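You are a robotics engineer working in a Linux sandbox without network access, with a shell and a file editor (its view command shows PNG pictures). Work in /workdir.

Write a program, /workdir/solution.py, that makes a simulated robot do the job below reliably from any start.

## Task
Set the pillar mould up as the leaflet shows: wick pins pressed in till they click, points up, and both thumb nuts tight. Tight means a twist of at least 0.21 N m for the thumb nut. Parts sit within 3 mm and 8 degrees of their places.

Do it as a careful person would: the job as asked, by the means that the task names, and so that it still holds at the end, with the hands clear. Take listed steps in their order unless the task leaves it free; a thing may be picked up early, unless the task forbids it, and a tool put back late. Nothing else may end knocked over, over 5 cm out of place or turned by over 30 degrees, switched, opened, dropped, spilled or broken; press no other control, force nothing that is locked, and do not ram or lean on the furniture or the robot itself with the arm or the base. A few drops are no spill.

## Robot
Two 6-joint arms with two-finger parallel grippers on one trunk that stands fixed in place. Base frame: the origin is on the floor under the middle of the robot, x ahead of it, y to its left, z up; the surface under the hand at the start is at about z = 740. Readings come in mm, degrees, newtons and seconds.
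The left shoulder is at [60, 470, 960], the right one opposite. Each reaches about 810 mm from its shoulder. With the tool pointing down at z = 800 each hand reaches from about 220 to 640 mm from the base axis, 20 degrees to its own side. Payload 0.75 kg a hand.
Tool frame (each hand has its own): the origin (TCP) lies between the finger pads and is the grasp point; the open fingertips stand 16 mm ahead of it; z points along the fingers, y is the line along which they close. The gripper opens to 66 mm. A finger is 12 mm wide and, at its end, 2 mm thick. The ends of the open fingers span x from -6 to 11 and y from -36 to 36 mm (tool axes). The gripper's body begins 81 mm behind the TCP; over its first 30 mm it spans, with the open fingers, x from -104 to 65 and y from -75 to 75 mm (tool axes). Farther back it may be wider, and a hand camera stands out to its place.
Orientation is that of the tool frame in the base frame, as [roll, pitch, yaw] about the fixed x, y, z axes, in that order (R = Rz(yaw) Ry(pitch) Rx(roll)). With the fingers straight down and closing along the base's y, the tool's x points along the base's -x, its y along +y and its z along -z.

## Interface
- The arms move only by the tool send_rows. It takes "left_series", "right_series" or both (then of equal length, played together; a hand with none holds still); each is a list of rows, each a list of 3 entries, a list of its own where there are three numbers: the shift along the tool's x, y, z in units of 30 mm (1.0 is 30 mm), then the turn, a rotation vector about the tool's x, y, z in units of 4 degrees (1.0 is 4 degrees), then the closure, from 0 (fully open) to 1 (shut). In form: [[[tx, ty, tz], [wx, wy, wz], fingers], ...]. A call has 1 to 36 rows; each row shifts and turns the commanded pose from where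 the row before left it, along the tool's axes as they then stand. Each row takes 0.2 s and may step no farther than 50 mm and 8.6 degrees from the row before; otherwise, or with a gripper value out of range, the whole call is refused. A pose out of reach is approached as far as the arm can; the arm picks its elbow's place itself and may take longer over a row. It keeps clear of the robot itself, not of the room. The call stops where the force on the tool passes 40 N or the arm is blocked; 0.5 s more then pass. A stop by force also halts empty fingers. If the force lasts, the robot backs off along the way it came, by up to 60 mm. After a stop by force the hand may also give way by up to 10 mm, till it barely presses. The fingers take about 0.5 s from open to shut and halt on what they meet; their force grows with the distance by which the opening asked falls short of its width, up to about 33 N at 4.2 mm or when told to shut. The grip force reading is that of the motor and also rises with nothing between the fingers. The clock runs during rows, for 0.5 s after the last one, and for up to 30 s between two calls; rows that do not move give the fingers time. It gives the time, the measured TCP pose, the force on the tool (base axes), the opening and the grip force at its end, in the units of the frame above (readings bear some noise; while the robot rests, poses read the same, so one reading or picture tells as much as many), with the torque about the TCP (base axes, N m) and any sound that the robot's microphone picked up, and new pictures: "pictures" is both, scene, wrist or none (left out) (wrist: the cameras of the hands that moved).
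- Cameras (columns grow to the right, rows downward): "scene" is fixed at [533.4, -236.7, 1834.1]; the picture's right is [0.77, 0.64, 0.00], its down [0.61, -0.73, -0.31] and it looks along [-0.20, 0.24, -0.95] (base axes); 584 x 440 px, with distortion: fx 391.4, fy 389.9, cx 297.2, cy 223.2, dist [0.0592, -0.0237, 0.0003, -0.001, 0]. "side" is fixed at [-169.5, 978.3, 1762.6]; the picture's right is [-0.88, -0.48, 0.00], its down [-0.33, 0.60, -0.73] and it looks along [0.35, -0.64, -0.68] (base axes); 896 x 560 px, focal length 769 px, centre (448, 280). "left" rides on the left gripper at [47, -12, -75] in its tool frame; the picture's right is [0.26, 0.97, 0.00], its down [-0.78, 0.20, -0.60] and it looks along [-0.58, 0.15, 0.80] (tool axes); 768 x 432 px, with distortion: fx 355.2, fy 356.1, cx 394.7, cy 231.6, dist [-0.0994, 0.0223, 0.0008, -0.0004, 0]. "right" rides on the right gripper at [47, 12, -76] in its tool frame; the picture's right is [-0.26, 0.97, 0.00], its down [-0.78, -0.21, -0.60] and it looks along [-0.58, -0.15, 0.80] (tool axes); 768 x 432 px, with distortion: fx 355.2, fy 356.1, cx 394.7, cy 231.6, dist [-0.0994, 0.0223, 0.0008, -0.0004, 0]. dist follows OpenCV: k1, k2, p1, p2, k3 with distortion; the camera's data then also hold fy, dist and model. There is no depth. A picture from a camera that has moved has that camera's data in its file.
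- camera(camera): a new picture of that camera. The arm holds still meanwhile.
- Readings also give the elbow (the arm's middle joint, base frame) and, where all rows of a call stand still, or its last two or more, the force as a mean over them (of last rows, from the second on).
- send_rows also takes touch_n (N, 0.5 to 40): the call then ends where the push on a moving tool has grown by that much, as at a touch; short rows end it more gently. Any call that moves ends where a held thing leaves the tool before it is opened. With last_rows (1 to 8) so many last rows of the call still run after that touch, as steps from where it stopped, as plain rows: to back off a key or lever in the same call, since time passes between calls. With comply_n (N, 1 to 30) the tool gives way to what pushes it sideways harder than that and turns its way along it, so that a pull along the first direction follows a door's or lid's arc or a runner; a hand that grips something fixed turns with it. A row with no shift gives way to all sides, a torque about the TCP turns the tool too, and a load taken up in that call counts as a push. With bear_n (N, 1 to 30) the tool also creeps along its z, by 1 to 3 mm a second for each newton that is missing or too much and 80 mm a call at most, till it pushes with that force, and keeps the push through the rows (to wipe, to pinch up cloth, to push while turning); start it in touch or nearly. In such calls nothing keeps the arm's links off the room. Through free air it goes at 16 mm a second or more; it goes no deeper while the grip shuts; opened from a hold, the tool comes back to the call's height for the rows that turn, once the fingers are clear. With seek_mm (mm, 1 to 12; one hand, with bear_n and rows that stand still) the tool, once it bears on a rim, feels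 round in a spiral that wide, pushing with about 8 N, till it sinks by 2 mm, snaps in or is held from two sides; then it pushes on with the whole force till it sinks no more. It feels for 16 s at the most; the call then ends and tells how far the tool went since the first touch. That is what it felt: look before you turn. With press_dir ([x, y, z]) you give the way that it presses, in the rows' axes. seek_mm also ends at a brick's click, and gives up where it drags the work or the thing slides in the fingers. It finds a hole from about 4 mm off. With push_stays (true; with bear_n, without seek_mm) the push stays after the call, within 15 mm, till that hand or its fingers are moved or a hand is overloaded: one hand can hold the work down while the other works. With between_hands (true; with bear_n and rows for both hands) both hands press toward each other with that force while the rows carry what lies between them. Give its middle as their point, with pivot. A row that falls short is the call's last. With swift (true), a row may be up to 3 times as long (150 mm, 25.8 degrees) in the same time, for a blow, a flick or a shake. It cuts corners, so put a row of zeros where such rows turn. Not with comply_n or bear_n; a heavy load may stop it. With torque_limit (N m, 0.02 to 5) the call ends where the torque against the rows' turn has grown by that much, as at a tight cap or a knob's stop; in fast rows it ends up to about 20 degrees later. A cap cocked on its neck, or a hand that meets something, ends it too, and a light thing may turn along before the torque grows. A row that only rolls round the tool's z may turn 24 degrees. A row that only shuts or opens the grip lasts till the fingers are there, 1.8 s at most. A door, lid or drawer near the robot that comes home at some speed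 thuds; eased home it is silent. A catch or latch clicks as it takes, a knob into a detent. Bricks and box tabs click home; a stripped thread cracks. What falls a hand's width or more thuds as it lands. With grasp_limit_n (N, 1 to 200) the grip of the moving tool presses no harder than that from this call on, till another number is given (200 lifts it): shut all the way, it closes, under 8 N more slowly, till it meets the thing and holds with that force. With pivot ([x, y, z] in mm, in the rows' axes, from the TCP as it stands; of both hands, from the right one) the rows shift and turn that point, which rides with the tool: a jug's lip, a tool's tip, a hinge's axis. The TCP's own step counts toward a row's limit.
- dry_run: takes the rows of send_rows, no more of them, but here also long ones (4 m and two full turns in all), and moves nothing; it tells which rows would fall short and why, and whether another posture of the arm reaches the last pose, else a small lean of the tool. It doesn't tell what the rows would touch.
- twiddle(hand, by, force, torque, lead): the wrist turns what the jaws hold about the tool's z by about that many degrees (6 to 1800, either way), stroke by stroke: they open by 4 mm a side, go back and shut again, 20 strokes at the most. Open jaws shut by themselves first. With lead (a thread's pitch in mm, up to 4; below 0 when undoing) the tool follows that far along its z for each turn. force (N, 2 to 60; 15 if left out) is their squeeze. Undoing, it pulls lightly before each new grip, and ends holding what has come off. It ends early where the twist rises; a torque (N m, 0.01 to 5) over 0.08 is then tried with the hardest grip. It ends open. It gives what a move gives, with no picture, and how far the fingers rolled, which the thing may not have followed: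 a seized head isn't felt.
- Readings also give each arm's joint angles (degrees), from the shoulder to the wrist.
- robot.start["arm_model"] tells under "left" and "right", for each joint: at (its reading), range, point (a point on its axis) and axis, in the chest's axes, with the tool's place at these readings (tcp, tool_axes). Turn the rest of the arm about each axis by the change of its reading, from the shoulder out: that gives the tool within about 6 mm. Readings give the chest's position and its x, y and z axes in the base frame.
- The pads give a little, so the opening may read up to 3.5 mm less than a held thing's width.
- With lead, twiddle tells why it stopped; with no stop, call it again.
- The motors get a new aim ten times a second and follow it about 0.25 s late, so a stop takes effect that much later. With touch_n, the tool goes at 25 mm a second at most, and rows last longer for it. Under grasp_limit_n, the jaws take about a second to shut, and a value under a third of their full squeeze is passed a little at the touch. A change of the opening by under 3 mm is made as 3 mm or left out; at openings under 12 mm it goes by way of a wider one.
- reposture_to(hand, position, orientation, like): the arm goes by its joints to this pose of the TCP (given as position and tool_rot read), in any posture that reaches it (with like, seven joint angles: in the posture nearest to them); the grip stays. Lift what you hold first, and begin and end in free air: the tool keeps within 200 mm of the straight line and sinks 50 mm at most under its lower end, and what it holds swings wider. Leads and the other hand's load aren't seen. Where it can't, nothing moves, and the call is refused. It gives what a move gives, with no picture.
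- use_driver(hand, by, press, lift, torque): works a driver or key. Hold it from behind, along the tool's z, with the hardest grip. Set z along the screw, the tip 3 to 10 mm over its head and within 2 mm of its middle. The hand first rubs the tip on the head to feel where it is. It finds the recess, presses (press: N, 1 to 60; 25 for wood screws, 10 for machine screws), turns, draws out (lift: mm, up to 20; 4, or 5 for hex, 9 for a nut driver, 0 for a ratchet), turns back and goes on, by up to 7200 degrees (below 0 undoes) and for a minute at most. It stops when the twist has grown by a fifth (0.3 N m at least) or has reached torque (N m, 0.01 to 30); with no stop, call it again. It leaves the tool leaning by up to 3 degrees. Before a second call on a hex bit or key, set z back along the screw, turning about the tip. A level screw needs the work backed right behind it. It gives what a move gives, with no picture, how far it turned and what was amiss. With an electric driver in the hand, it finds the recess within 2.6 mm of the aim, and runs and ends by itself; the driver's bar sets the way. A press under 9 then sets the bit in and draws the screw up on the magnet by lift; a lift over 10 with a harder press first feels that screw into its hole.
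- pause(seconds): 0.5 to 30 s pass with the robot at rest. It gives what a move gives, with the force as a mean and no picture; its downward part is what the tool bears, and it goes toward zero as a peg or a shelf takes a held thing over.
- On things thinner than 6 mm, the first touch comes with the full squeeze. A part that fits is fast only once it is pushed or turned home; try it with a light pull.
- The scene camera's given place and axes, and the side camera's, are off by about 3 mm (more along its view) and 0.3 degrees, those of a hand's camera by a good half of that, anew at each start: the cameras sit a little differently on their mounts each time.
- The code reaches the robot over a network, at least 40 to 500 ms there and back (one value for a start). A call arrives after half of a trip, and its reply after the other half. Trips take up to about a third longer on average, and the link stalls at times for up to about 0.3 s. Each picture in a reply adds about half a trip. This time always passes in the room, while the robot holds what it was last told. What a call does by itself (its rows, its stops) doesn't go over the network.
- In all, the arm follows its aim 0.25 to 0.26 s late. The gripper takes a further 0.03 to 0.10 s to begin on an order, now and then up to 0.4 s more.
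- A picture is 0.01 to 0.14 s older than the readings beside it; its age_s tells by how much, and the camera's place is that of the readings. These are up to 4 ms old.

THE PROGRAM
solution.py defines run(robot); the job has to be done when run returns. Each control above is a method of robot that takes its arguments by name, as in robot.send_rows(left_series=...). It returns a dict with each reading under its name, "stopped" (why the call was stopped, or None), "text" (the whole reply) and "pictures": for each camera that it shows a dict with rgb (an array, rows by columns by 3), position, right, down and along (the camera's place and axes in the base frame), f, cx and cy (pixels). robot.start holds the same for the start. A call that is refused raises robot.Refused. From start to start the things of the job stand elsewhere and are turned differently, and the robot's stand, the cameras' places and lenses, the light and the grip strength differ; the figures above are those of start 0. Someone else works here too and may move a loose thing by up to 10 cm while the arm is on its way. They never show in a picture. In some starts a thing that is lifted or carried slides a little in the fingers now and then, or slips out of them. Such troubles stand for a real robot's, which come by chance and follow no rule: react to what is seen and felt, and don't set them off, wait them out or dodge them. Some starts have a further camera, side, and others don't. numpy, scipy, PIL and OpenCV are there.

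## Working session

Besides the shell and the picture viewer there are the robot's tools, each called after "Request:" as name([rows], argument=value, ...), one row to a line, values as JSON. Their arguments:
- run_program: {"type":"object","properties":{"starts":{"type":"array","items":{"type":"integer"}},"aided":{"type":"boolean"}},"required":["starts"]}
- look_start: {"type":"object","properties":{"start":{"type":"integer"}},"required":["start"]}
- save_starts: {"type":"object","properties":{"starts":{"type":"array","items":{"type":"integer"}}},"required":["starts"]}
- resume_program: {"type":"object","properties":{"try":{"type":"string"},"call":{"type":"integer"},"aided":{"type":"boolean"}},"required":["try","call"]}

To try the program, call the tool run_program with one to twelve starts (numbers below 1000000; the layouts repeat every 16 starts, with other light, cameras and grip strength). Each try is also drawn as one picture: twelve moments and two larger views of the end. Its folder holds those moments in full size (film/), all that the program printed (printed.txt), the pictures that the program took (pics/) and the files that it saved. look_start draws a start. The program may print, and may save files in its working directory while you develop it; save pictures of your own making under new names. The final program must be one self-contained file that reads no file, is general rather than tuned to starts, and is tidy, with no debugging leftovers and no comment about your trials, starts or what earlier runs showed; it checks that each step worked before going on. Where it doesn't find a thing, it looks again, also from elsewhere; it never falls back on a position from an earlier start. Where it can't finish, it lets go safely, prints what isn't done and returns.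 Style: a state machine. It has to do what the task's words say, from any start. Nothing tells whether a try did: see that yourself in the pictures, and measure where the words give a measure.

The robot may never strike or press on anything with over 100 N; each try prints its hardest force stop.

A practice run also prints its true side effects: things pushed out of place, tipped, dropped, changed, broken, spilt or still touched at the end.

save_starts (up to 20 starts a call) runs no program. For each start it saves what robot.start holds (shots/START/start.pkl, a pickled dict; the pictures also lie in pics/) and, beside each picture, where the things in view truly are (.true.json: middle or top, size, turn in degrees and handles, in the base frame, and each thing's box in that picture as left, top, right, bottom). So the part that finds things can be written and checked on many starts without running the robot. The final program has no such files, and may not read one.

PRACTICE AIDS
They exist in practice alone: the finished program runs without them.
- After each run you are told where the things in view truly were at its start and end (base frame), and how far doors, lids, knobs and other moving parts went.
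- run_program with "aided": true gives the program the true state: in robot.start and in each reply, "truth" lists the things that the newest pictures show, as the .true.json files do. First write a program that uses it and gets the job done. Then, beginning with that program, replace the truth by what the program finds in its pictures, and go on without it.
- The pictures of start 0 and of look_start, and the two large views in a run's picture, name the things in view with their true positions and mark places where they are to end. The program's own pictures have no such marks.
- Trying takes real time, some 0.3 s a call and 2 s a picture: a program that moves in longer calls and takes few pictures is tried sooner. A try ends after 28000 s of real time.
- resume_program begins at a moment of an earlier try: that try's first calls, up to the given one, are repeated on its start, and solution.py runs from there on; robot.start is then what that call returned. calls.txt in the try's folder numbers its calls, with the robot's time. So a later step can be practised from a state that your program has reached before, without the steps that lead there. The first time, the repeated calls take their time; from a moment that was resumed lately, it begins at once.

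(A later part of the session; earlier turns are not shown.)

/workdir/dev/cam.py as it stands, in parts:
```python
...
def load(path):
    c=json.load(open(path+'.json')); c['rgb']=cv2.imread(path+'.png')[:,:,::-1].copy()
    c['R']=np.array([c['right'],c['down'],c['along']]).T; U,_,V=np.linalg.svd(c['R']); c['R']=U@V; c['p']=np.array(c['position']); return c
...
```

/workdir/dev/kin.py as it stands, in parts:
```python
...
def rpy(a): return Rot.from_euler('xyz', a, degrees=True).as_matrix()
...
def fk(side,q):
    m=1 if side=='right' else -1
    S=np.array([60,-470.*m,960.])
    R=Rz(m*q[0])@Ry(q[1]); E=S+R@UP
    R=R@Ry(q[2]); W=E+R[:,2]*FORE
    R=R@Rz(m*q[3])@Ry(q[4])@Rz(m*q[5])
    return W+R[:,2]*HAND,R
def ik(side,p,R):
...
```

Request:
run_program(starts=[0,7,16], aided=true)

```text
start 0: the program ran to its end; ended at 107 s after 55 calls; force stops 0; side effects: none; picture: runs/008_start0/film.png
truly, at the start (base frame, mm): mould base middle [379.0, 114.0, 809.0], turned 172.0 degrees; square mould tube middle [425.0, 449.0, 782.0], turned -119.0 degrees; round mould tube middle [298.0, 496.0, 782.0], turned -5.0 degrees; hexagonal mould tube middle [295.0, 298.0, 782.0], turned -42.0 degrees; bridge bar middle [421.0, -274.0, 771.0], turned -112.0 degrees; washer middle [372.0, -167.0, 764.0], turned -112.0 degrees; washer middle [352.0, -218.0, 764.0], turned -112.0 degrees; wick pin middle [509.0, 378.0, 803.0], turned -93.0 degrees; wick pin middle [506.0, 328.0, 803.0], turned -93.0 degrees; wick pin middle [504.0, 279.0, 803.0], turned -93.0 degrees; thumb nut middle [332.0, -268.0, 770.0], turned -112.0 degrees; thumb nut middle [312.0, -318.0, 770.0], turned -112.0 degrees; parts board middle [379.0, -258.0, 753.0], turned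 -112.0 degrees; leaflet middle [657.0, 67.0, 873.0], turned -91.0 degrees; pin block middle [508.0, 329.0, 757.0], turned -93.0 degrees
truly, at the end (base frame, mm): mould base middle [379.0, 114.0, 809.0], turned 172.0 degrees; square mould tube middle [425.0, 449.0, 782.0], turned -119.0 degrees; round mould tube middle [298.0, 496.0, 782.0], turned -5.0 degrees; hexagonal mould tube middle [295.0, 298.0, 782.0], turned -42.0 degrees; bridge bar middle [421.0, -274.0, 771.0], turned -112.0 degrees; washer middle [372.0, -167.0, 764.0], turned -112.0 degrees; washer middle [352.0, -218.0, 764.0], turned -112.0 degrees; wick pin middle [509.0, 378.0, 803.0], turned -93.0 degrees; wick pin middle [506.0, 328.0, 803.0], turned -93.0 degrees; wick pin middle [504.0, 279.0, 803.0], turned -93.0 degrees; thumb nut middle [332.0, -268.0, 770.0], turned -112.0 degrees; thumb nut middle [312.0, -318.0, 770.0], turned -112.0 degrees; pin block middle [508.0, 329.0, 757.0], turned -93.0 degrees; parts board middle [379.0, -258.0, 753.0], turned -112.0 degrees; leaflet middle [657.0, 67.0, 873.0], turned -91.0 degrees
6, 0.0] T [0.17, 0.28, 0.09] w 66.0 None
small left t 79.9 cmd [373. 153. 930.] err [ -0.1   1.8 -11.4] rot err [1.3 1.  0.2] F [0.6, -0.4, -4.9] T [-0.09, 0.03, 0.03] w 66.0 None
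small left t 81.3 cmd [373. 150. 930.] err [ 0.5  2.3 -9.3] rot err [1.  0.7 0.2] F [-3.3, 4.9, -5.1] T [-0.25, -0.15, -0.01] w 66.0 None
small left t 82.8 cmd [373. 147. 930.] err [ 0.8  2.2 -6.1] rot err [0.7 0.4 0.1] F [-6.4, 6.7, -4.8] T [-0.29, -0.18, 0.0] w 66.0 None
small left t 84.2 cmd [373. 144. 930.] err [ 0.4  2.2 -3.4] rot err [0.5 0.2 0.1] F [-7.2, 7.4, -4.6] T [-0.27, -0.19, -0.02] w 66.0 None
small left t 85.7 cmd [373. 138. 930.] err [0.7 1.9 1.6] rot err [ 0.  -0.3  0.1] F [-11.0, 11.3, -1.4] T [-0.33, -0.19, 0.01] w 66.0 None
small left t 87.1 cmd [373. 138. 942.] err [ 0.5  1.4 -2.6] rot err [0.5 0.1 0.1] F [-7.2, 8.7, -3.5] T [-0.27, -0.2, 0.0] w 66.0 None
small left t 88.8 cmd [373. 138. 954.] err [ 0.1  1.4 -7.5] rot err [0.9 0.5 0.1] F [-6.2, 6.1, -5.1] T [-0.3, -0.2, 0.02] w 66.0 None
small left t 90.2 cmd [373. 138. 948.] err [ 1.3  0.2 -1.4] rot err [0.5 0.2 0.1] F [6.2, -5.8, 2.7] T [0.2, 0.24, 0.01] w 66.0 None
small left t 91.7 cmd [373. 138. 942.] err [ 1.6 -0.1  1.1] rot err [ 0.3 -0.1  0.1] F [4.8, -4.7, 3.7] T [0.2, 0.27, 0.02] w 66.0 None
small left t 93.1 cmd [373. 138. 936.] err [ 2.5 -1.2  4.9] rot err [-0.1 -0.4  0.1] F [3.1, -2.3, 4.9] T [0.21, 0.31, 0.01] w 66.0 None
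small left t 94.6 cmd [373. 138. 930.] err [ 2.4 -1.2  6.3] rot err [-0.2 -0.6  0.1] F [1.1, -0.9, 5.9] T [0.21, 0.27, 0.0] w 66.0 None
small left t 96.0 cmd [373. 138. 918.] err [ 2.7 -1.4  6.2] rot err [-0.2 -0.6  0.1] F [1.1, -0.9, 5.7] T [0.2, 0.25, -0.07] w 66.0 None
grip left t 98.7 cmd [373. 338. 918.] err [ 1.3 -1.3 -6.4] rot err [0.3 1.1 0. ] F [12.4, -6.7, -1.2] T [0.21, 0.28, 0.0] w 52.9 None
grip left t 100.1 cmd [373. 338. 918.] err [ 1.2 -1.2 -6.2] rot err [0.3 1.  0. ] F [10.9, -5.6, -1.0] T [0.17, 0.28, -0.01] w 40.0 None
grip left t 101.7 cmd [373. 338. 918.] err [ 1.2 -0.6 -5.9] rot err [0.4 1.  0. ] F [5.4, -2.2, -5.1] T [-0.26, -0.3, 0.02] w 25.9 None
grip left t 103.4 cmd [373. 338. 918.] err [ 1.1 -0.6 -6.2] rot err [0.3 0.9 0. ] F [13.3, -4.8, -1.5] T [0.18, 0.3, -0.03] w 13.0 None
grip left t 105.0 cmd [373. 338. 918.] err [ 0.8 -0.1 -6. ] rot err [ 0.4  0.9 -0.1] F [1.4, -0.4, -6.5] T [-0.18, -0.27, 0.02] w 4.0 None
grip left t 106.7 cmd [373. 338. 918.] err [ 0.4 -1.1 -5.7] rot err [ 0.   1.1 -0.2] F [7.6, -3.9, -2.4] T [0.13, 0.14, -0.03] w 0.0 None

start 7: the program ran to its end; ended at 97 s after 55 calls; force stops 0; side effects: none; picture: runs/008_start7/film.png
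truly, at the start (base frame, mm): mould base middle [363.0, -176.0, 809.0], turned -12.0 degrees; square mould tube middle [275.0, -4.0, 782.0], turned 62.0 degrees; round mould tube middle [248.0, 365.0, 782.0], turned -74.0 degrees; hexagonal mould tube middle [467.0, -5.0, 782.0], turned -89.0 degrees; bridge bar middle [396.0, -424.0, 771.0], turned -75.0 degrees; washer middle [293.0, -367.0, 764.0], turned -75.0 degrees; washer middle [307.0, -420.0, 764.0], turned -75.0 degrees; wick pin middle [392.0, 224.0, 803.0], turned -109.0 degrees; wick pin middle [375.0, 177.0, 803.0], turned -109.0 degrees; wick pin middle [359.0, 130.0, 803.0], turned -109.0 degrees; thumb nut middle [320.0, -472.0, 770.0], turned -75.0 degrees; thumb nut middle [334.0, -524.0, 770.0], turned -75.0 degrees; pin block middle [377.0, 177.0, 757.0], turned -109.0 degrees; parts board middle [352.0, -436.0, 753.0], turned -75.0 degrees; leaflet middle [702.0, -116.0, 873.0], turned -105.0 degrees
truly, at the end (base frame, mm): mould base middle [363.0, -176.0, 809.0], turned -12.0 degrees; square mould tube middle [275.0, -4.0, 782.0], turned 62.0 degrees; round mould tube middle [248.0, 365.0, 782.0], turned -74.0 degrees; hexagonal mould tube middle [467.0, -5.0, 782.0], turned -89.0 degrees; bridge bar middle [396.0, -424.0, 771.0], turned -75.0 degrees; washer middle [293.0, -367.0, 764.0], turned -75.0 degrees; washer middle [307.0, -420.0, 764.0], turned -75.0 degrees; wick pin middle [392.0, 224.0, 803.0], turned -109.0 degrees; wick pin middle [375.0, 177.0, 803.0], turned -109.0 degrees; wick pin middle [359.0, 130.0, 803.0], turned -109.0 degrees; thumb nut middle [320.0, -472.0, 770.0], turned -75.0 degrees; thumb nut middle [334.0, -524.0, 770.0], turned -75.0 degrees;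 parts board middle [352.0, -436.0, 753.0], turned -75.0 degrees; pin block middle [377.0, 177.0, 757.0], turned -109.0 degrees
] err [-0.3  0.3 -2.1] rot err [-0.3  0.3  0.1] F [-1.2, -0.2, -1.0] T [-0.01, -0.07, -0.01] w 66.0 None
small right t 73.2 cmd [ 357. -200.  930.] err [ 0.5  0.9 -2.9] rot err [-0.4  0.5 -0. ] F [5.9, 6.8, 0.7] T [-0.05, 0.05, -0.02] w 66.0 None
small right t 74.6 cmd [ 357. -203.  930.] err [ 0.4  1.8 -4.2] rot err [-0.5  0.6 -0. ] F [9.9, 9.5, 1.8] T [-0.22, 0.19, -0.02] w 66.0 None
small right t 75.9 cmd [ 357. -206.  930.] err [ 0.6  1.1 -6.8] rot err [-0.7  0.9 -0.1] F [11.7, 9.7, 0.2] T [-0.2, 0.2, 0.0] w 66.0 None
small right t 77.2 cmd [ 357. -212.  930.] err [-0.2  1.5 -7.6] rot err [-0.8  0.9 -0. ] F [12.4, 11.6, -0.3] T [-0.22, 0.19, 0.02] w 66.0 None
small right t 78.5 cmd [ 357. -212.  942.] err [ -2.4  -1.  -11.9] rot err [-1.2  1.4 -0. ] F [-0.8, 0.0, -8.9] T [0.18, -0.25, 0.0] w 66.0 None
small right t 79.9 cmd [ 357. -212.  954.] err [ -1.6  -0.8 -11.6] rot err [-1.2  1.4 -0. ] F [-0.6, -0.9, -8.8] T [0.18, -0.25, -0.01] w 66.0 None
small right t 81.2 cmd [ 357. -212.  948.] err [ 0.6  0.9 -5.2] rot err [-0.7  0.8 -0. ] F [7.4, 7.6, 1.5] T [-0.26, 0.18, 0.02] w 66.0 None
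small right t 82.5 cmd [ 357. -212.  942.] err [ 1.2  1.4 -2. ] rot err [-0.3  0.4 -0. ] F [7.5, 7.5, 2.9] T [-0.22, 0.2, -0.02] w 66.0 None
small right t 83.9 cmd [ 357. -212.  936.] err [0.8 1.1 0. ] rot err [-0.2  0.2 -0. ] F [6.5, 5.6, 3.1] T [-0.23, 0.22, 0.0] w 66.0 None
small right t 85.2 cmd [ 357. -212.  930.] err [1.3 1.8 3.7] rot err [ 0.2 -0.2 -0. ] F [4.0, 2.7, 4.5] T [-0.24, 0.19, 0.0] w 66.0 None
small right t 86.6 cmd [ 357. -212.  918.] err [1.  1.1 6.9] rot err [ 0.6 -0.5 -0. ] F [1.5, 1.6, 6.1] T [-0.24, 0.19, -0.04] w 66.0 None
grip right t 89.1 cmd [ 357. -412.  918.] err [ 0.7  1.1 -3.4] rot err [ 0.   1.3 -0. ] F [12.9, 4.2, -0.5] T [-0.15, 0.29, 0.03] w 52.9 None
grip right t 90.6 cmd [ 357. -412.  918.] err [ 0.3  0.8 -3.9] rot err [ 0.   1.2 -0. ] F [12.8, 1.9, -0.6] T [0.01, 0.29, -0.01] w 40.0 None
grip right t 92.2 cmd [ 357. -412.  918.] err [ 0.7  0.8 -3.3] rot err [ 0.2  0.8 -0. ] F [8.1, 2.2, -3.0] T [-0.01, -0.13, -0.01] w 26.0 None
grip right t 93.5 cmd [ 357. -412.  918.] err [ 0.5  0.6 -3.4] rot err [0.4 0.8 0.1] F [9.8, 3.3, -1.3] T [-0.06, 0.05, -0.01] w 13.1 None
grip right t 95.0 cmd [ 357. -412.  918.] err [ 0.6  0.3 -3.4] rot err [0.1 0.8 0.1] F [5.2, -0.8, -3.3] T [0.09, -0.23, 0.0] w 3.9 None
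grip right t 96.4 cmd [ 357. -412.  918.] err [ 0.2  0.9 -3.4] rot err [0.3 0.8 0. ] F [9.0, 1.0, -0.9] T [-0.09, 0.05, 0.03] w 0.0 None

start 16: the program ran to its end; ended at 103 s after 55 calls; force stops 0; side effects: none; picture: runs/008_start16/film.png
truly, at the start (base frame, mm): mould base middle [379.0, 114.0, 809.0], turned 172.0 degrees; square mould tube middle [425.0, 449.0, 782.0], turned -119.0 degrees; round mould tube middle [298.0, 496.0, 782.0], turned -5.0 degrees; hexagonal mould tube middle [295.0, 298.0, 782.0], turned -42.0 degrees; bridge bar middle [421.0, -274.0, 771.0], turned -112.0 degrees; washer middle [372.0, -168.0, 764.0], turned -112.0 degrees; washer middle [352.0, -218.0, 764.0], turned -112.0 degrees; wick pin middle [509.0, 378.0, 803.0], turned -93.0 degrees; wick pin middle [507.0, 328.0, 803.0], turned -93.0 degrees; wick pin middle [504.0, 278.0, 803.0], turned -93.0 degrees; thumb nut middle [332.0, -268.0, 770.0], turned -112.0 degrees; thumb nut middle [312.0, -318.0, 770.0], turned -112.0 degrees; parts board middle [379.0, -258.0, 753.0], turned -112.0 degrees; pin block middle [508.0, 329.0, 757.0], turned -93.0 degrees; leaflet middle [657.0, 67.0, 873.0], turned -91.0 degrees
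truly, at the end (base frame, mm): mould base middle [379.0, 114.0, 809.0], turned 172.0 degrees; square mould tube middle [425.0, 449.0, 782.0], turned -119.0 degrees; round mould tube middle [298.0, 496.0, 782.0], turned -5.0 degrees; hexagonal mould tube middle [295.0, 298.0, 782.0], turned -42.0 degrees; bridge bar middle [421.0, -274.0, 771.0], turned -112.0 degrees; washer middle [372.0, -168.0, 764.0], turned -112.0 degrees; washer middle [352.0, -218.0, 764.0], turned -112.0 degrees; wick pin middle [509.0, 378.0, 803.0], turned -93.0 degrees; wick pin middle [507.0, 328.0, 803.0], turned -93.0 degrees; wick pin middle [504.0, 278.0, 803.0], turned -93.0 degrees; thumb nut middle [332.0, -268.0, 770.0], turned -112.0 degrees; thumb nut middle [312.0, -318.0, 770.0], turned -112.0 degrees; pin block middle [508.0, 329.0, 757.0], turned -93.0 degrees; parts board middle [379.0, -258.0, 753.0], turned -112.0 degrees; leaflet middle [657.0, 67.0, 873.0], turned -91.0 degrees
 0.05] w 65.9 None
small left t 77.3 cmd [373. 153. 930.] err [  0.4   2.5 -10.4] rot err [1.6 1.  0.1] F [5.9, -6.0, -3.4] T [0.08, 0.1, 0.0] w 65.9 None
small left t 78.7 cmd [373. 150. 930.] err [ 0.2  3.2 -8.8] rot err [1.4 0.8 0.1] F [-1.9, 2.2, -5.5] T [-0.14, -0.07, 0.01] w 65.9 None
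small left t 80.0 cmd [373. 147. 930.] err [ 1.7  2.9 -5.1] rot err [0.9 0.3 0.1] F [-6.1, 6.9, -3.5] T [-0.29, -0.16, 0.01] w 65.9 None
small left t 81.4 cmd [373. 144. 930.] err [ 1.   2.9 -3.2] rot err [ 0.8  0.2 -0. ] F [-7.8, 9.0, -3.3] T [-0.29, -0.2, -0.08] w 65.9 None
small left t 82.8 cmd [373. 138. 930.] err [1.3 2.8 1.5] rot err [ 0.3 -0.3 -0. ] F [-10.1, 12.6, -2.7] T [-0.26, -0.2, -0.01] w 65.9 None
small left t 84.2 cmd [373. 138. 942.] err [ 1.1  1.6 -2.7] rot err [ 0.6  0.  -0. ] F [-5.8, 6.3, -3.4] T [-0.28, -0.19, -0.02] w 65.9 None
small left t 85.5 cmd [373. 138. 954.] err [ 0.2  1.2 -7.4] rot err [ 1.   0.4 -0. ] F [-5.4, 7.1, -4.8] T [-0.27, -0.22, 0.01] w 65.9 None
small left t 86.9 cmd [373. 138. 948.] err [ 1.2  0.2 -1.9] rot err [ 0.7  0.1 -0. ] F [6.2, -6.5, 3.5] T [0.24, 0.27, -0.02] w 65.9 None
small left t 88.3 cmd [373. 138. 942.] err [ 1.2 -0.1  0.3] rot err [ 0.5 -0.1 -0. ] F [4.4, -3.9, 3.8] T [0.21, 0.25, 0.01] w 65.9 None
small left t 89.7 cmd [373. 138. 936.] err [ 1.1 -0.1  2.4] rot err [ 0.3 -0.3 -0. ] F [4.9, -2.9, 4.4] T [0.23, 0.26, 0.0] w 65.9 None
small left t 91.0 cmd [373. 138. 930.] err [ 1.3 -0.1  4.4] rot err [ 0.2 -0.5 -0. ] F [1.8, -3.7, 4.6] T [0.25, 0.23, 0.05] w 65.9 None
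small left t 92.4 cmd [373. 138. 918.] err [1.7 0.  4.9] rot err [ 0.  -0.6  0. ] F [0.4, -2.4, 6.4] T [0.23, 0.27, 0.06] w 65.9 None
grip left t 95.0 cmd [373. 338. 918.] err [ 2.8  0.8 -4.7] rot err [ 0.5  1.2 -0.1] F [11.9, -5.8, -1.3] T [0.16, 0.27, -0.05] w 53.0 None
grip left t 96.6 cmd [373. 338. 918.] err [ 2.7  0.9 -4.5] rot err [ 0.5  1.2 -0.1] F [11.7, -5.8, -2.7] T [0.15, 0.14, 0.03] w 40.2 None
grip left t 98.2 cmd [373. 338. 918.] err [ 2.6  1.  -4.4] rot err [ 0.4  1.1 -0.1] F [10.9, -4.0, -1.1] T [0.18, 0.27, -0.01] w 26.1 None
grip left t 99.7 cmd [373. 338. 918.] err [ 2.6  1.  -4.4] rot err [ 0.4  1.1 -0.1] F [10.2, -4.1, -1.2] T [0.19, 0.3, -0.03] w 12.9 None
grip left t 101.3 cmd [373. 338. 918.] err [ 2.5  1.  -4.4] rot err [ 0.4  1.  -0.1] F [10.2, -4.8, -1.4] T [0.19, 0.25, -0.04] w 3.9 None
grip left t 102.7 cmd [373. 338. 918.] err [ 2.5  1.  -4.4] rot err [ 0.4  1.  -0.1] F [9.7, -5.0, -1.0] T [0.17, 0.26, 0.0] w 0.0 None
```

```bash
cd /workdir/dev; cat >> kin.py <<'EOF'
def jac(side,q):
    p,R=fk(side,q); J=np.zeros((6,6))
    for j in range(6):
        d=q.copy(); d[j]+=1e-3; p2,R2=fk(side,d)
        J[:3,j]=(p2-p)/np.radians(1e-3); J[3:,j]=Rot.from_matrix(R2@R.T).as_rotvec()/np.radians(1e-3)
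    return J
EOF
python3 -c "import matplotlib; print(matplotlib.__version__)"; cat > ja.py <<'EOF'
from kin import *; import pickle
np.set_printoptions(suppress=True,linewidth=200,precision=2)
for run in ('008_start0','008_start7','008_start16'):
    Lg=pickle.load(open(f'../runs/{run}/log.pkl','rb'))[1:]
    E=[];T=[];D=[];prev=None
    for e in Lg:
        r=e['r'];s=e['side'];q=ik(s,r[s+'_position'],rpy(r[s+'_tool_rot']));qc=ik(s,e['cp'],e['cR'])
        J=jac(s,q); tau=J[:3].T@np.array(r[s+'_wrist_force'])/1000+J[3:].T@np.array(r[s+'_wrist_torque'])
        if prev is not None:
            E.append(q-qc);T.append(tau);D.append(q-prev)
            if run=='008_start7' and (e['tag']!='rand' or len(E)>14): print(e['tag'][:1],'dqc',qc-pc,'dq',q-prev,'e',q-qc,'tau',tau)
        prev=q;pc=qc
    E=np.array(E);T=np.array(T)
    for j in range(6):
        a=np.polyfit(T[:,j],E[:,j],1); print(run,j,'deg/Nm %.3f off %.2f res %.3f taumax %.2f'%(a[0],a[1],np.std(E[:,j]-np.polyval(a,T[:,j])),np.abs(T[:,j]).max()))
EOF
python3 ja.py
```

```text
008_start0 0 deg/Nm 0.129 off 0.02 res 0.174 taumax 2.23
008_start0 1 deg/Nm -0.082 off 0.66 res 0.880 taumax 2.88
008_start0 2 deg/Nm 0.090 off -0.23 res 0.270 taumax 5.66
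008_start0 3 deg/Nm 0.075 off -0.17 res 0.227 taumax 0.83
008_start0 4 deg/Nm -0.054 off 0.15 res 0.202 taumax 4.60
008_start0 5 deg/Nm 1.930 off 0.11 res 0.205 taumax 0.09
r dqc [-13.74 -19.2   20.99  12.32  -8.9  -25.24] dq [-13.6  -17.24  19.97  12.44  -8.49 -25.1 ] e [ 0.32  1.4  -0.56 -0.32  0.38  0.36] tau [-0.34 -0.08 -4.37  0.25 -2.72  0.05]
r dqc [ 20.56  -4.33  11.18 -18.55 -14.68  15.99] dq [ 20.2   -4.65  11.5  -18.21 -14.86  15.44] e [-0.03  1.08 -0.25  0.01  0.2  -0.19] tau [ 0.03  0.   -4.53 -0.21 -2.84 -0.01]
r dqc [ -7.31  10.49 -16.13   6.76  15.73 -17.26] dq [ -7.15   8.93 -15.51   6.56  15.57 -16.84] e [ 0.12 -0.49  0.37 -0.19  0.04  0.23] tau [0.39 1.02 4.87 0.12 2.55 0.04]
r dqc [  7.32 -24.38  26.21  -9.11 -10.77   0.13] dq [  7.29 -23.03  25.23  -9.07 -10.26  -0.02] e [ 0.09  0.85 -0.61 -0.15  0.55  0.09] tau [ 0.49 -0.32 -4.4  -0.09 -2.31 -0.04]
r dqc [-26.43  29.02 -23.43  20.67  -2.64 -40.64] dq [-26.4   27.79 -22.73  20.83  -2.91 -40.36] e [ 0.12 -0.38  0.09  0.01  0.27  0.36] tau [ 1.22  1.21  4.9  -0.05  2.63  0.06]
r dqc [ 20.72 -13.69   5.39 -21.9    0.13  18.19] dq [ 20.57 -11.93   4.69 -21.87  -0.04  17.69] e [-0.03  1.38 -0.6   0.04  0.11 -0.14] tau [ 0.37 -0.1  -4.69 -0.23 -3.36 -0.01]
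r dqc [  4.24 -10.26  16.44  -7.24  -7.48  -1.1 ] dq [  4.23 -10.34  16.32  -7.1   -7.17  -0.87] e [-0.04  1.3  -0.72  0.18  0.42  0.08] tau [ 0.57 -0.14 -4.4  -0.33 -2.49  0.  ]
r dqc [-11.42  43.78 -61.2   14.74  46.09 -23.29] dq [-11.29  42.55 -61.11  14.61  46.26 -23.01] e [ 0.09  0.07 -0.63  0.05  0.59  0.37] tau [0.04 2.02 5.62 0.04 3.69 0.08]
r dqc [ -4.99 -23.05  32.81  -8.76 -37.63 -13.51] dq [ -4.94 -21.2   32.54  -8.54 -37.44 -13.85] e [ 0.14  1.92 -0.89  0.27  0.78  0.03] tau [ 0.94 -0.46 -5.22  0.01 -3.44  0.08]
r dqc [ -1.4   -2.8    4.59  14.88   3.17 -12.3 ] dq [ -1.35  -2.88   4.65  14.48   2.62 -12.29] e [ 0.19  1.84 -0.84 -0.13  0.23  0.04] tau [ 0.12 -0.14 -4.84  0.13 -3.66  0.  ]
r dqc [ -3.43  -6.58   5.7    1.01  -1.71 -12.09] dq [ -3.39  -6.85   5.83   0.87  -1.36 -11.81] e [ 0.23  1.58 -0.71 -0.27  0.59  0.32] tau [-0.08 -0.65 -4.88  0.08 -2.81  0.05]
 dqc [13.49  9.73  1.89 -4.35 -8.82 96.82] dq [13.12  7.62  2.97 -4.19 -9.07 96.1 ] e [-0.14 -0.53  0.37 -0.11  0.33 -0.4 ] tau [ 0.    1.41  4.88 -0.11  2.91 -0.04]
s dqc [-0.56  0.79 -1.15  0.    0.35 -0.56] dq [-0.41  0.78 -1.1   0.06  0.01 -0.13] e [ 0.01 -0.54  0.41 -0.04 -0.01  0.02] tau [0.26 0.92 4.81 0.07 2.66 0.01]
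s dqc [-0.54  0.8  -1.17  0.    0.37 -0.54] dq [-0.53  0.86 -1.26  0.    0.41 -0.53] e [ 0.02 -0.48  0.32 -0.04  0.03  0.03] tau [0.3  1.14 5.09 0.07 2.76 0.02]
s dqc [ 0.27 -0.4   0.59  0.   -0.19  0.27] dq [ 0.04  0.04 -0.08 -0.    0.04  0.04] e [-0.21 -0.04 -0.35 -0.04  0.25 -0.19] tau [ 0.07 -0.25  0.79 -0.1   0.59 -0.05]
s dqc [ 0.27 -0.4   0.58  0.   -0.18  0.27] dq [ 0.22 -0.04  0.35  0.08 -0.03  0.09] e [-0.26  0.32 -0.58  0.04  0.4  -0.37] tau [-0.51 -1.22 -3.11 -0.37 -1.39 -0.08]
s dqc [ 0.28 -0.4   0.58  0.   -0.18  0.28] dq [ 0.29 -0.    0.48 -0.06 -0.16  0.31] e [-0.25  0.71 -0.68 -0.03  0.42 -0.34] tau [ 0.03 -1.06 -3.19 -0.09 -1.42 -0.09]
s dqc [ 0.28 -0.4   0.57  0.   -0.18  0.28] dq [ 0.34  0.    0.54 -0.02 -0.09  0.35] e [-0.19  1.11 -0.72 -0.04  0.5  -0.27] tau [-0.18 -0.7  -4.27 -0.17 -2.36 -0.05]
s dqc [ 0.57 -0.78  1.12  0.   -0.34  0.57] dq [ 0.44 -0.41  1.39  0.08 -0.49  0.42] e [-0.31  1.48 -0.45  0.04  0.36 -0.42] tau [-0.32  0.17 -4.49 -0.24 -2.96 -0.03]
s dqc [ 0.64  0.7  -1.    0.    0.3   0.64] dq [ 0.72  0.   -0.15 -0.03  0.01  0.73] e [-0.23  0.78  0.4   0.01  0.07 -0.33] tau [-0.2   2.55  3.48 -0.14  1.02 -0.04]
s dqc [ 0.63  0.71 -1.02  0.    0.32  0.63] dq [ 0.66 -0.04 -1.   -0.02  0.24  0.66] e [-0.2   0.03  0.43 -0.01 -0.01 -0.3 ] tau [-0.23  2.17  4.29 -0.14  1.7  -0.05]
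s dqc [-0.31 -0.36  0.51  0.   -0.16 -0.31] dq [-0.05  0.03 -0.08 -0.    0.05 -0.05] e [ 0.06  0.41 -0.17 -0.01  0.2  -0.03] tau [0.26 0.39 0.55 0.08 0.16 0.01]
s dqc [-0.32 -0.35  0.51  0.   -0.16 -0.32] dq [-0.35 -0.04  0.23  0.04 -0.05 -0.26] e [ 0.03  0.73 -0.45  0.04  0.31  0.02] tau [ 0.4  -0.51 -2.91  0.2  -1.71  0.02]
s dqc [-0.32 -0.35  0.5   0.   -0.15 -0.32] dq [-0.21 -0.03  0.31 -0.01 -0.06 -0.2 ] e [ 0.14  1.05 -0.64  0.03  0.4   0.13] tau [ 0.14 -0.9  -4.5   0.05 -2.45  0.02]
s dqc [-0.32 -0.35  0.5   0.   -0.15 -0.32] dq [-0.43  0.    0.54  0.03 -0.18 -0.34] e [ 0.03  1.4  -0.6   0.06  0.37  0.12] tau [-0.22 -0.36 -4.56 -0.11 -2.75  0.  ]
s dqc [-0.65 -0.69  0.98  0.   -0.29 -0.65] dq [-0.5  -0.63  1.08 -0.06 -0.36 -0.58] e [ 0.19  1.45 -0.49 -0.01  0.3   0.19] tau [ 0.25 -0.23 -5.02  0.06 -3.1  -0.02]
s dqc [ 0.   -0.81 -1.32  0.    2.13  0.  ] dq [-0.07 -0.77 -0.48  0.02  1.83 -0.07] e [ 0.11  1.49  0.35  0.02 -0.    0.12] tau [ 0.21  3.19  2.3   0.07 -0.24  0.  ]
s dqc [ 0.   -0.73 -1.41  0.    2.14  0.  ] dq [-0.05 -0.69 -1.53 -0.    2.22 -0.05] e [0.06 1.54 0.22 0.01 0.08 0.07] tau [-0.12  3.16  2.44 -0.08 -0.15  0.01]
s dqc [ 0.    0.36  0.72  0.   -1.07 -0.  ] dq [-0.02 -0.04 -0.05 -0.01 -0.73 -0.02] e [ 0.04  1.14 -0.54  0.    0.43  0.04] tau [ 0.37 -0.47 -3.29  0.09 -1.8  -0.02]
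s dqc [ 0.    0.38  0.69  0.   -1.07  0.  ] dq [-0.04 -0.01  0.58  0.07 -1.1  -0.06] e [ 0.    0.75 -0.65  0.07  0.39 -0.02] tau [ 0.27 -1.06 -3.72  0.12 -1.81  0.02]
s dqc [ 0.    0.4   0.67  0.   -1.07  0.  ] dq [ 0.04  0.01  0.8  -0.08 -1.08  0.07] e [ 0.05  0.37 -0.52 -0.01  0.37  0.05] tau [-0.02 -1.11 -3.18 -0.04 -1.39  0.  ]
s dqc [ 0.    0.42  0.65  0.   -1.06  0.  ] dq [-0.   -0.02  0.5   0.07 -1.02 -0.03] e [ 0.04 -0.07 -0.66  0.06  0.42  0.02] tau [-0.23 -1.61 -2.44 -0.16 -0.66 -0.  ]
s dqc [ 0.    0.89  1.23  0.   -2.12  0.  ] dq [-0.06  0.24  1.48  0.02 -2.17 -0.07] e [-0.01 -0.72 -0.41  0.08  0.37 -0.05] tau [ 0.05 -2.18 -2.09  0.01 -0.15  0.04]
g dqc [-29.93 -15.55  20.23   0.    -4.68 -29.93] dq [-29.92 -13.58  19.93   0.23  -4.36 -30.04] e [-0.    1.25 -0.7   0.31  0.69 -0.15] tau [ 0.52 -0.15 -4.24  0.2  -2.38 -0.03]
g dqc [0. 0. 0. 0. 0. 0.] dq [-0.01 -0.08  0.2  -0.06 -0.21  0.02] e [-0.01  1.17 -0.5   0.26  0.48 -0.13] tau [-0.2  -0.13 -4.06 -0.04 -2.3   0.01]
g dqc [0. 0. 0. 0. 0. 0.] dq [-0.08 -0.24  0.15  0.12 -0.32 -0.14] e [-0.09  0.92 -0.35  0.37  0.16 -0.27] tau [ 0.17  0.41 -2.26  0.09 -1.8   0.01]
g dqc [0. 0. 0. 0. 0. 0.] dq [-0.17 -0.04  0.07  0.25 -0.04 -0.4 ] e [-0.27  0.88 -0.28  0.62  0.12 -0.67] tau [ 0.4  -0.01 -3.17  0.22 -1.99  0.01]
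g dqc [0. 0. 0. 0. 0. 0.] dq [ 0.14  0.05 -0.06 -0.35  0.07  0.32] e [-0.12  0.93 -0.34  0.27  0.19 -0.35] tau [-0.54  0.53 -1.11 -0.27 -1.24 -0.  ]
g dqc [0. 0. 0. 0. 0. 0.] dq [-0.02 -0.06  0.07  0.26 -0.03 -0.05] e [-0.14  0.87 -0.27  0.53  0.17 -0.4 ] tau [-0.2  -0.07 -2.84 -0.2  -1.74 -0.03]
008_start7 0 deg/Nm 0.065 off 0.02 res 0.163 taumax 1.39
008_start7 1 deg/Nm -0.131 off 0.68 res 0.782 taumax 3.19
008_start7 2 deg/Nm 0.098 off -0.16 res 0.212 taumax 5.62
008_start7 3 deg/Nm -0.256 off -0.05 res 0.262 taumax 0.44
008_start7 4 deg/Nm -0.030 off 0.22 res 0.232 taumax 3.69
008_start7 5 deg/Nm 4.016 off -0.00 res 0.241 taumax 0.09
008_start16 0 deg/Nm 0.069 off 0.02 res 0.202 taumax 2.77
008_start16 1 deg/Nm -0.166 off 0.61 res 0.945 taumax 3.10
008_start16 2 deg/Nm 0.128 off -0.13 res 0.369 taumax 6.23
008_start16 3 deg/Nm 0.089 off -0.41 res 0.237 taumax 0.44
008_start16 4 deg/Nm -0.089 off 0.25 res 0.326 taumax 5.13
008_start16 5 deg/Nm 2.772 off 0.11 res 0.278 taumax 0.09Traceback (most recent call last):
  File "<string>", line 1, in <module>
    import matplotlib; print(matplotlib.__version__)
    ^^^^^^^^^^^^^^^^^
ModuleNotFoundError: No module named 'matplotlib'
```

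```bash
cd /workdir; mkdir -p src; cat > src/00_head.py <<'EOF'
"""Sets up the pillar mould: wick pins, tubes, bridge bar, washers and thumb nuts.

Lengths are in mm and angles in degrees. Poses are 4 x 4 matrices; a_b maps frame b into frame a.
"""
import heapq
import itertools

import cv2
import numpy as np
from scipy.spatial import ConvexHull
from scipy.spatial.transform import Rotation


# ---------------------------------------------------------------- geometry

X_AXIS, Y_AXIS, Z_AXIS = np.eye(3)


def rot(vector):
    return Rotation.from_rotvec(np.asarray(vector, float), degrees=True).as_matrix()


def rotvec(matrix):
    return Rotation.from_matrix(matrix).as_rotvec(degrees=True)


def rot_y(angle):
    c, s = np.cos(np.radians(angle)), np.sin(np.radians(angle))
    return np.array([[c, 0, s], [0, 1, 0], [-s, 0, c]])


def rot_z(angle):
    c, s = np.cos(np.radians(angle)), np.sin(np.radians(angle))
    return np.array([[c, -s, 0], [s, c, 0], [0, 0, 1]])


def pose(position=(0, 0, 0), rotation=None):
    out = np.eye(4)
    out[:3, 3] = position
    if rotation is not None:
        out[:3, :3] = rotation
    return out


def inv(a_b):
    return pose(-a_b[:3, :3].T @ a_b[:3, 3], a_b[:3, :3].T)


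def apply(a_b, points):
    return np.asarray(points, float) @ a_b[:3, :3].T + a_b[:3, 3]


def unit(vector):
    vector = np.asarray(vector, float)
    return vector / (np.linalg.norm(vector, axis=-1, keepdims=True) + 1e-12)


def norm(vector):
    return float(np.linalg.norm(vector))


def wrap(angle, period=360.0):
    return (angle + period / 2) % period - period / 2


def bearing(vector):
    return float(np.degrees(np.arctan2(vector[1], vector[0])))


def heading(angle):
    return np.array([np.cos(np.radians(angle)), np.sin(np.radians(angle)), 0.0])


def yaw_of(a_b):
    return bearing(a_b[:3, 0])


def twist_of(a_b):
    return np.r_[a_b[:3, 3], rotvec(a_b[:3, :3])]


def from_twist(twist):
    return pose(twist[:3], rot(twist[3:]))


def raised(a_b, height):
    return pose((0, 0, height)) @ a_b


def ring(radius, z, sides=32, phase=0.0, x=0.0, y=0.0):
    angles = np.radians(phase + np.arange(sides) * 360.0 / sides)
    return np.c_[x + radius * np.cos(angles), y + radius * np.sin(angles), np.full(sides, float(z))]


def prism(levels, **how):
    """Corners of a solid with the given (radius, height) levels."""
    return np.vstack([ring(radius, z, **how) for radius, z in levels])


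def box(xs, ys, zs):
    return np.array(list(itertools.product(xs, ys, zs)), float)


class Shape:
    """A convex solid or a flat convex face. tint weighs the colours that are stronger inside it."""

    def __init__(self, corners, tint=None):
        self.corners = np.asarray(corners, float)
        self.tint = None if tint is None else np.asarray(tint, np.float32)
        self.centre = self.corners.mean(0)
        self.flat = np.ptp(self.corners[:, 2]) < 1e-6
        if self.flat:
            index = np.arange(len(self.corners))
            self.edges = np.c_[index, np.roll(index, -1)]
            return
        hull = ConvexHull(self.corners)
        planes = hull.equations
        creases = [(np.delete(hull.simplices[face], k), face, other)
                   for face, others in enumerate(hull.neighbors) for k, other in enumerate(others)
                   if face < other and planes[face, :3] @ planes[other, :3] < 1 - 1e-6]
        self.edges = np.array([crease[0] for crease in creases])
        self.sides = np.array([(planes[face], planes[other]) for _, face, other in creases])
        self.planes = np.unique(planes.round(5), axis=0)

    def outline(self, eye, spacing):
        """Points of the outline as seen from eye, spacing radians apart, as (edges, fractions)."""
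        edges = self.edges
        if not self.flat:
            front = self.sides @ np.r_[eye, 1] > 0
            edges = edges[front[:, 0] != front[:, 1]]
        spans = np.linalg.norm(unit(self.corners[edges[:, 0]] - eye) - unit(self.corners[edges[:, 1]] - eye), axis=1)
        ends = np.cumsum(spans)
        marks = np.arange(spacing / 2, ends[-1] if len(ends) else 0, spacing)
        index = np.searchsorted(ends, marks)
        return edges[index], 1 - (ends[index] - marks) / spans[index]

    def hides(self, eye, points, margin):
        """Which points are seen through this solid, when it is grown by margin."""
        start = self.planes[:, :3] @ eye + self.planes[:, 3] - margin
        slope = (points - eye) @ self.planes[:, :3].T
        crossing = -start / np.where(np.abs(slope) < 1e-9, 1e-9, slope)
        enter = np.where(slope < 0, crossing, 0).max(1)
        leave = np.where(slope >= 0, crossing, 1).min(1)
        return np.maximum(enter, 0) < np.minimum(leave, 1)

    def distance(self, points):
        """How far points are outside (a lower bound), or below zero inside."""
        return (points @ self.planes[:, :3].T + self.planes[:, 3]).max(-1)
EOF
cat > dev/z.py <<'EOF'
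#!/usr/bin/env python3
# usage: z.py out scale cols file:x,y,w,h ...
import sys,cv2,numpy as np
out,sc,cols=sys.argv[1],float(sys.argv[2]),int(sys.argv[3]); ims=[]
for a in sys.argv[4:]:
    f,b=a.split(':'); x,y,w,h=map(int,b.split(','))
    im=cv2.imread(f)[y:y+h,x:x+w]; im=(255*(im/255.)**0.7).astype(np.uint8)
    ims.append(cv2.resize(im,None,fx=sc,fy=sc,interpolation=cv2.INTER_CUBIC))
h=max(i.shape[0] for i in ims); w=max(i.shape[1] for i in ims)
M=np.zeros(((len(ims)+cols-1)//cols*h,cols*w,3),np.uint8)
for k,i in enumerate(ims): M[k//cols*h:k//cols*h+i.shape[0],k%cols*w:k%cols*w+i.shape[1]]=i
cv2.imwrite(out,M)
EOF
chmod +x dev/z.py; dev/z.py tmp/a.png 4 2 runs/004_start0/pics/016_left.png:300,110,150,140 runs/007_start0/pics/005_left.png:380,110,150,140;  dev/z.py tmp/b.png 0.75 2 $(ls runs/008_start7/pics/*right.png | tail -7 | head -6 | sed 's/$/:0,0,768,432/')
```

```text
(no output)
```

View /workdir/tmp/a.png

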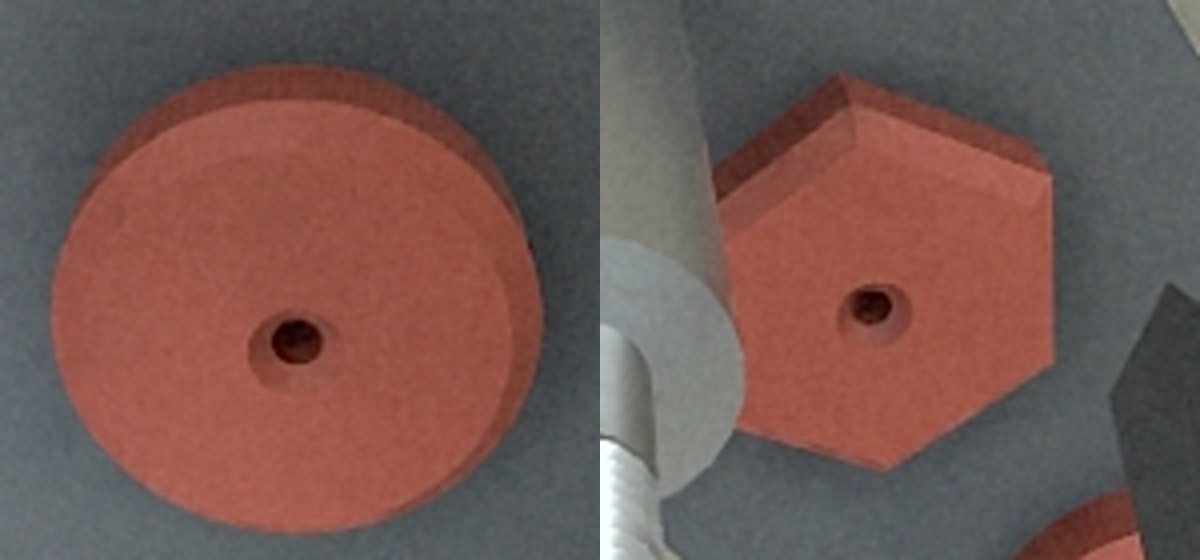

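View /workdir/tmp/b.png

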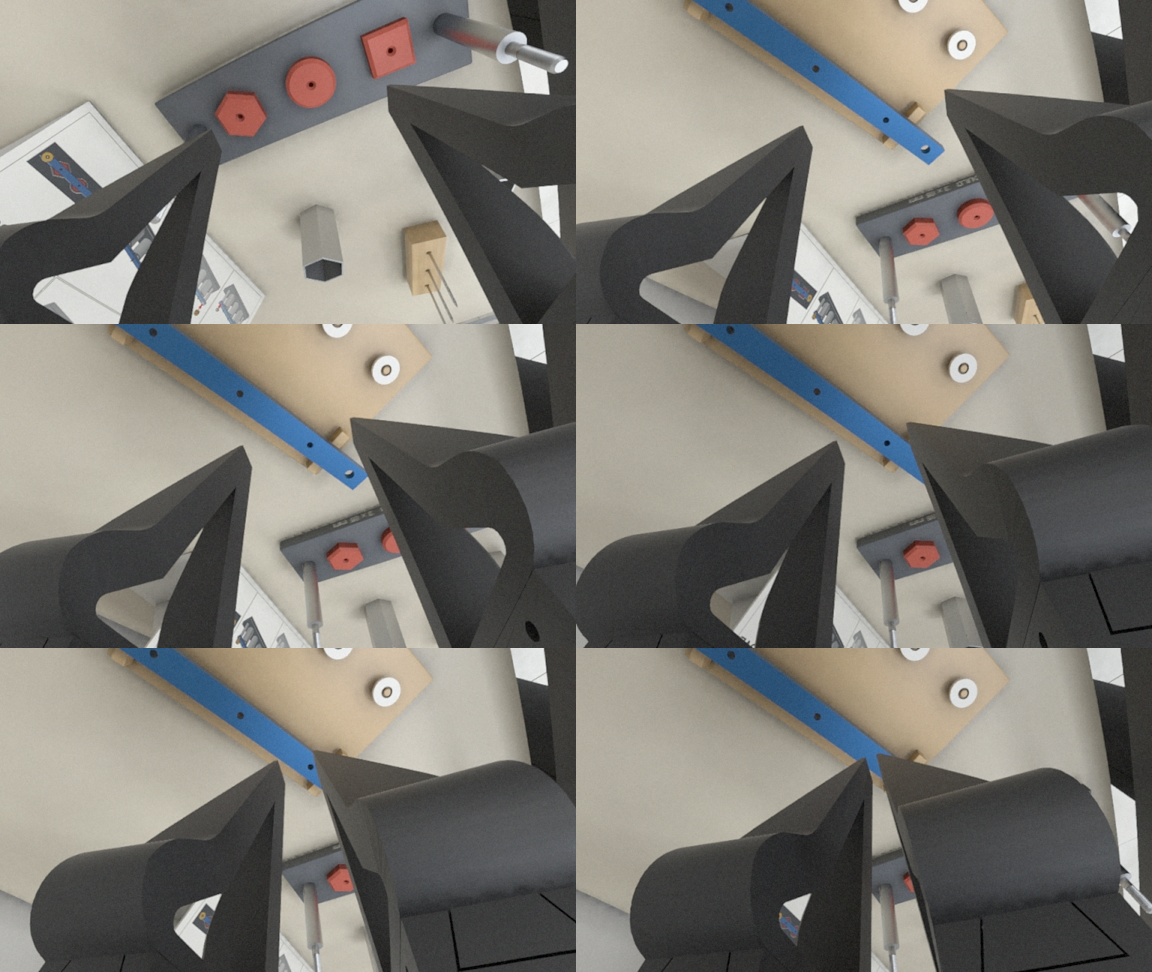

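```bash
cd /workdir; cat > src/20_vision.py <<'EOF'


# ---------------------------------------------------------------- pictures and outline fitting

class View:
    """A picture with its lens and the place that the readings give for its camera."""

    def __init__(self, picture):
        self.rgb = np.asarray(picture["rgb"], np.float32)
        self.size = np.array(self.rgb.shape[1::-1])
        self.focal = np.array([picture["f"], picture.get("fy", picture["f"])], float)
        self.middle = np.array([picture["cx"], picture["cy"]], float) - 0.5
        self.dist = np.array(picture.get("dist", np.zeros(5)), float)
        left, _, right = np.linalg.svd(np.array([picture["right"], picture["down"], picture["along"]], float).T)
        self.place = pose(picture["position"], left @ right)
        self.blurred = {}

    def project(self, points):
        x, y = np.moveaxis(points[..., :2] / np.maximum(points[..., 2:], 1e-3), -1, 0)
        k1, k2, p1, p2, k3 = self.dist
        r2 = np.minimum(x * x + y * y, 2.5)
        gain = 1 + r2 * (k1 + r2 * (k2 + r2 * k3))
        x, y = np.clip(x, -5, 5), np.clip(y, -5, 5)
        return np.stack([x * gain + 2 * p1 * x * y + p2 * (r2 + 2 * x * x),
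                         y * gain + p1 * (r2 + 2 * y * y) + 2 * p2 * x * y], -1) * self.focal + self.middle

    def rays(self, pixels):
        matrix = np.array([[self.focal[0], 0, self.middle[0]], [0, self.focal[1], self.middle[1]], [0, 0, 1]])
        flat = cv2.undistortPointsIter(np.asarray(pixels, float).reshape(-1, 1, 2), matrix, self.dist, None, None,
                                       (cv2.TERM_CRITERIA_COUNT, 20, 0)).reshape(-1, 2)
        return np.c_[flat, np.ones(len(flat))]

    def shows(self, pixels, border=3):
        return np.all((pixels > border) & (pixels < self.size - 1 - border), -1)

    def colours(self, pixels, blur=0.0):
        if blur not in self.blurred:
            self.blurred[blur] = cv2.GaussianBlur(self.rgb, (0, 0), blur) if blur else self.rgb
        count = pixels.size // 2
        grid = np.resize(pixels.astype(np.float32), (count // 256 + 1, 256, 2))
        values = cv2.remap(self.blurred[blur], grid, None, cv2.INTER_LINEAR, borderMode=cv2.BORDER_REPLICATE)
        return values.reshape(-1, 3)[:count].reshape(pixels.shape[:-1] + (3,))
EOF
cat > dev/d.py <<'EOF'
import glob,pickle,json,sys,os,time
for _f in sorted(glob.glob('/workdir/src/*.py')): exec(compile(open(_f).read(),_f,'exec'))
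np.set_printoptions(suppress=True,linewidth=200,precision=2)
def loadpic(path):
    path=path[:-4] if path.endswith('.png') else path
    c=json.load(open(path+'.json')); c['rgb']=cv2.imread(path+'.png')[:,:,::-1].copy(); return c
def tcp_of(r,s): return pose(r[s+'_position'],Rotation.from_euler('xyz',r[s+'_tool_rot'],degrees=True).as_matrix())
def log(run): return pickle.load(open(f'/workdir/runs/{run}/log.pkl','rb'))
def tile(ims,cols,out='/workdir/tmp/a.png',scale=1):
    ims=[cv2.resize(i,None,fx=scale,fy=scale,interpolation=cv2.INTER_AREA) if scale!=1 else i for i in ims]
    h=max(i.shape[0] for i in ims); w=max(i.shape[1] for i in ims)
    M=np.zeros(((len(ims)+cols-1)//cols*h,cols*w,3),np.uint8)
    for k,i in enumerate(ims): M[k//cols*h:k//cols*h+i.shape[0],k%cols*w:k%cols*w+i.shape[1]]=i
    cv2.imwrite(out,M)
def bgr(view,g=0.8): return (255*(view.rgb[:,:,::-1]/255)**g).astype(np.uint8).copy()
EOF
cd dev; cat > fing.py <<'EOF'
from d import *
from scipy.optimize import least_squares
for run,s in (('008_start7','right'),('008_start0','left'),('008_start16','left')):
    M=np.array([twist_of(inv(tcp_of(e['r'],s))@View(e['r']['pictures'][s]).place) for e in log(run)[1:] if e['r']['pictures']])
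    print(run,M.mean(0),M.std(0))
Lg=log('008_start7')[-7:-1]; s='right'
views=[View(e['r']['pictures'][s]) for e in Lg]; W=[e['r']['right_gripper_width'] for e in Lg]
cam_tool=inv(views[0].place)@tcp_of(Lg[0]['r'],s)
pts={'tipnear-':(-1,[(212,131),(803,126),(242,446),(835,441),(277,761),(865,758)]),
'tipfar-':(-1,[(220,151),(812,147),(251,467),(844,463),(285,783),(873,780)]),
'tipnear+':(1,[(388,85),(946,89),(351,417),(908,422),(315,750),(877,755)]),
'tipfar+':(1,[(389,110),(947,113),(353,442),None,None,None]),
'notch-':(-1,[(80,218),(680,216),(145,533),(750,530),(210,845),(810,837)]),
'notch+':(1,[(515,126),(1048,135),(432,467),(962,476),(345,807),None]),
'win-':(-1,[(203,172),(793,168),(234,488),(828,485),(273,805),(862,803)]),
'win+':(1,[(408,123),(966,127),(366,458),(920,463),None,None]),
}
off=[(0,0),(576,0),(0,324),(576,324),(0,648),(576,648)]
for k,(sg,uv) in pts.items():
    f=lambda x:np.concatenate([views[i].project(apply(cam_tool,[x[0],sg*(x[1]+W[i]/2),x[2]]))-(np.array(u)-off[i])/.75 for i,u in enumerate(uv) if u])
    r=least_squares(f,[0,0,0.]); print(k,r.x,np.abs(r.fun).max())
EOF
python3 fing.py
```

```text
008_start7 [ 45.88  12.62 -75.72 -25.68 -33.36 100.79] [0.77 0.91 0.23 0.04 0.03 0.03]
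008_start0 [ 47.24 -12.28 -76.5  -31.14 -23.97  72.5 ] [0.25 0.26 0.14 0.04 0.03 0.03]
008_start16 [ 47.21 -12.82 -76.74 -31.15 -24.    72.46] [0.3  0.19 0.2  0.04 0.03 0.03]
tipnear- [ 7.9  -1.89 15.84] 1.4244476005308684
tipfar- [ 0.06 -2.93 12.59] 0.6972515939340269
tipnear+ [ 8.71  3.07 15.11] 1.8418620569616735
tipfar+ [ 0.58  2.08 12.68] 0.9135002032291482
notch- [ 22.     1.26 -44.23] 8.505100109601813
notch+ [ 20.46   7.57 -40.72] 2.634548141892367
win- [-0.14  1.3  -0.12] 2.4992636560060077
win+ [ 2.94  3.63 -3.96] 2.8848063734842526
```

```bash
cd /workdir/dev; cat > t.py <<'EOF'
from d import *
ims=[]
for run,s in (('008_start7','right'),('008_start16','left')):
    st=np.array([e['r']['pictures'][s]['rgb'] for e in log(run)[1:27]],np.float32)
    m=st.mean(0)[:,:,::-1]; m=(255*np.clip((m-10)/110,0,1)**.6).astype(np.uint8)
    ims.append(cv2.resize(m[100:432,100:680],None,fx=2,fy=2,interpolation=cv2.INTER_CUBIC))
tile(ims,1)
EOF
python3 t.py
```

```text
(no output)
```

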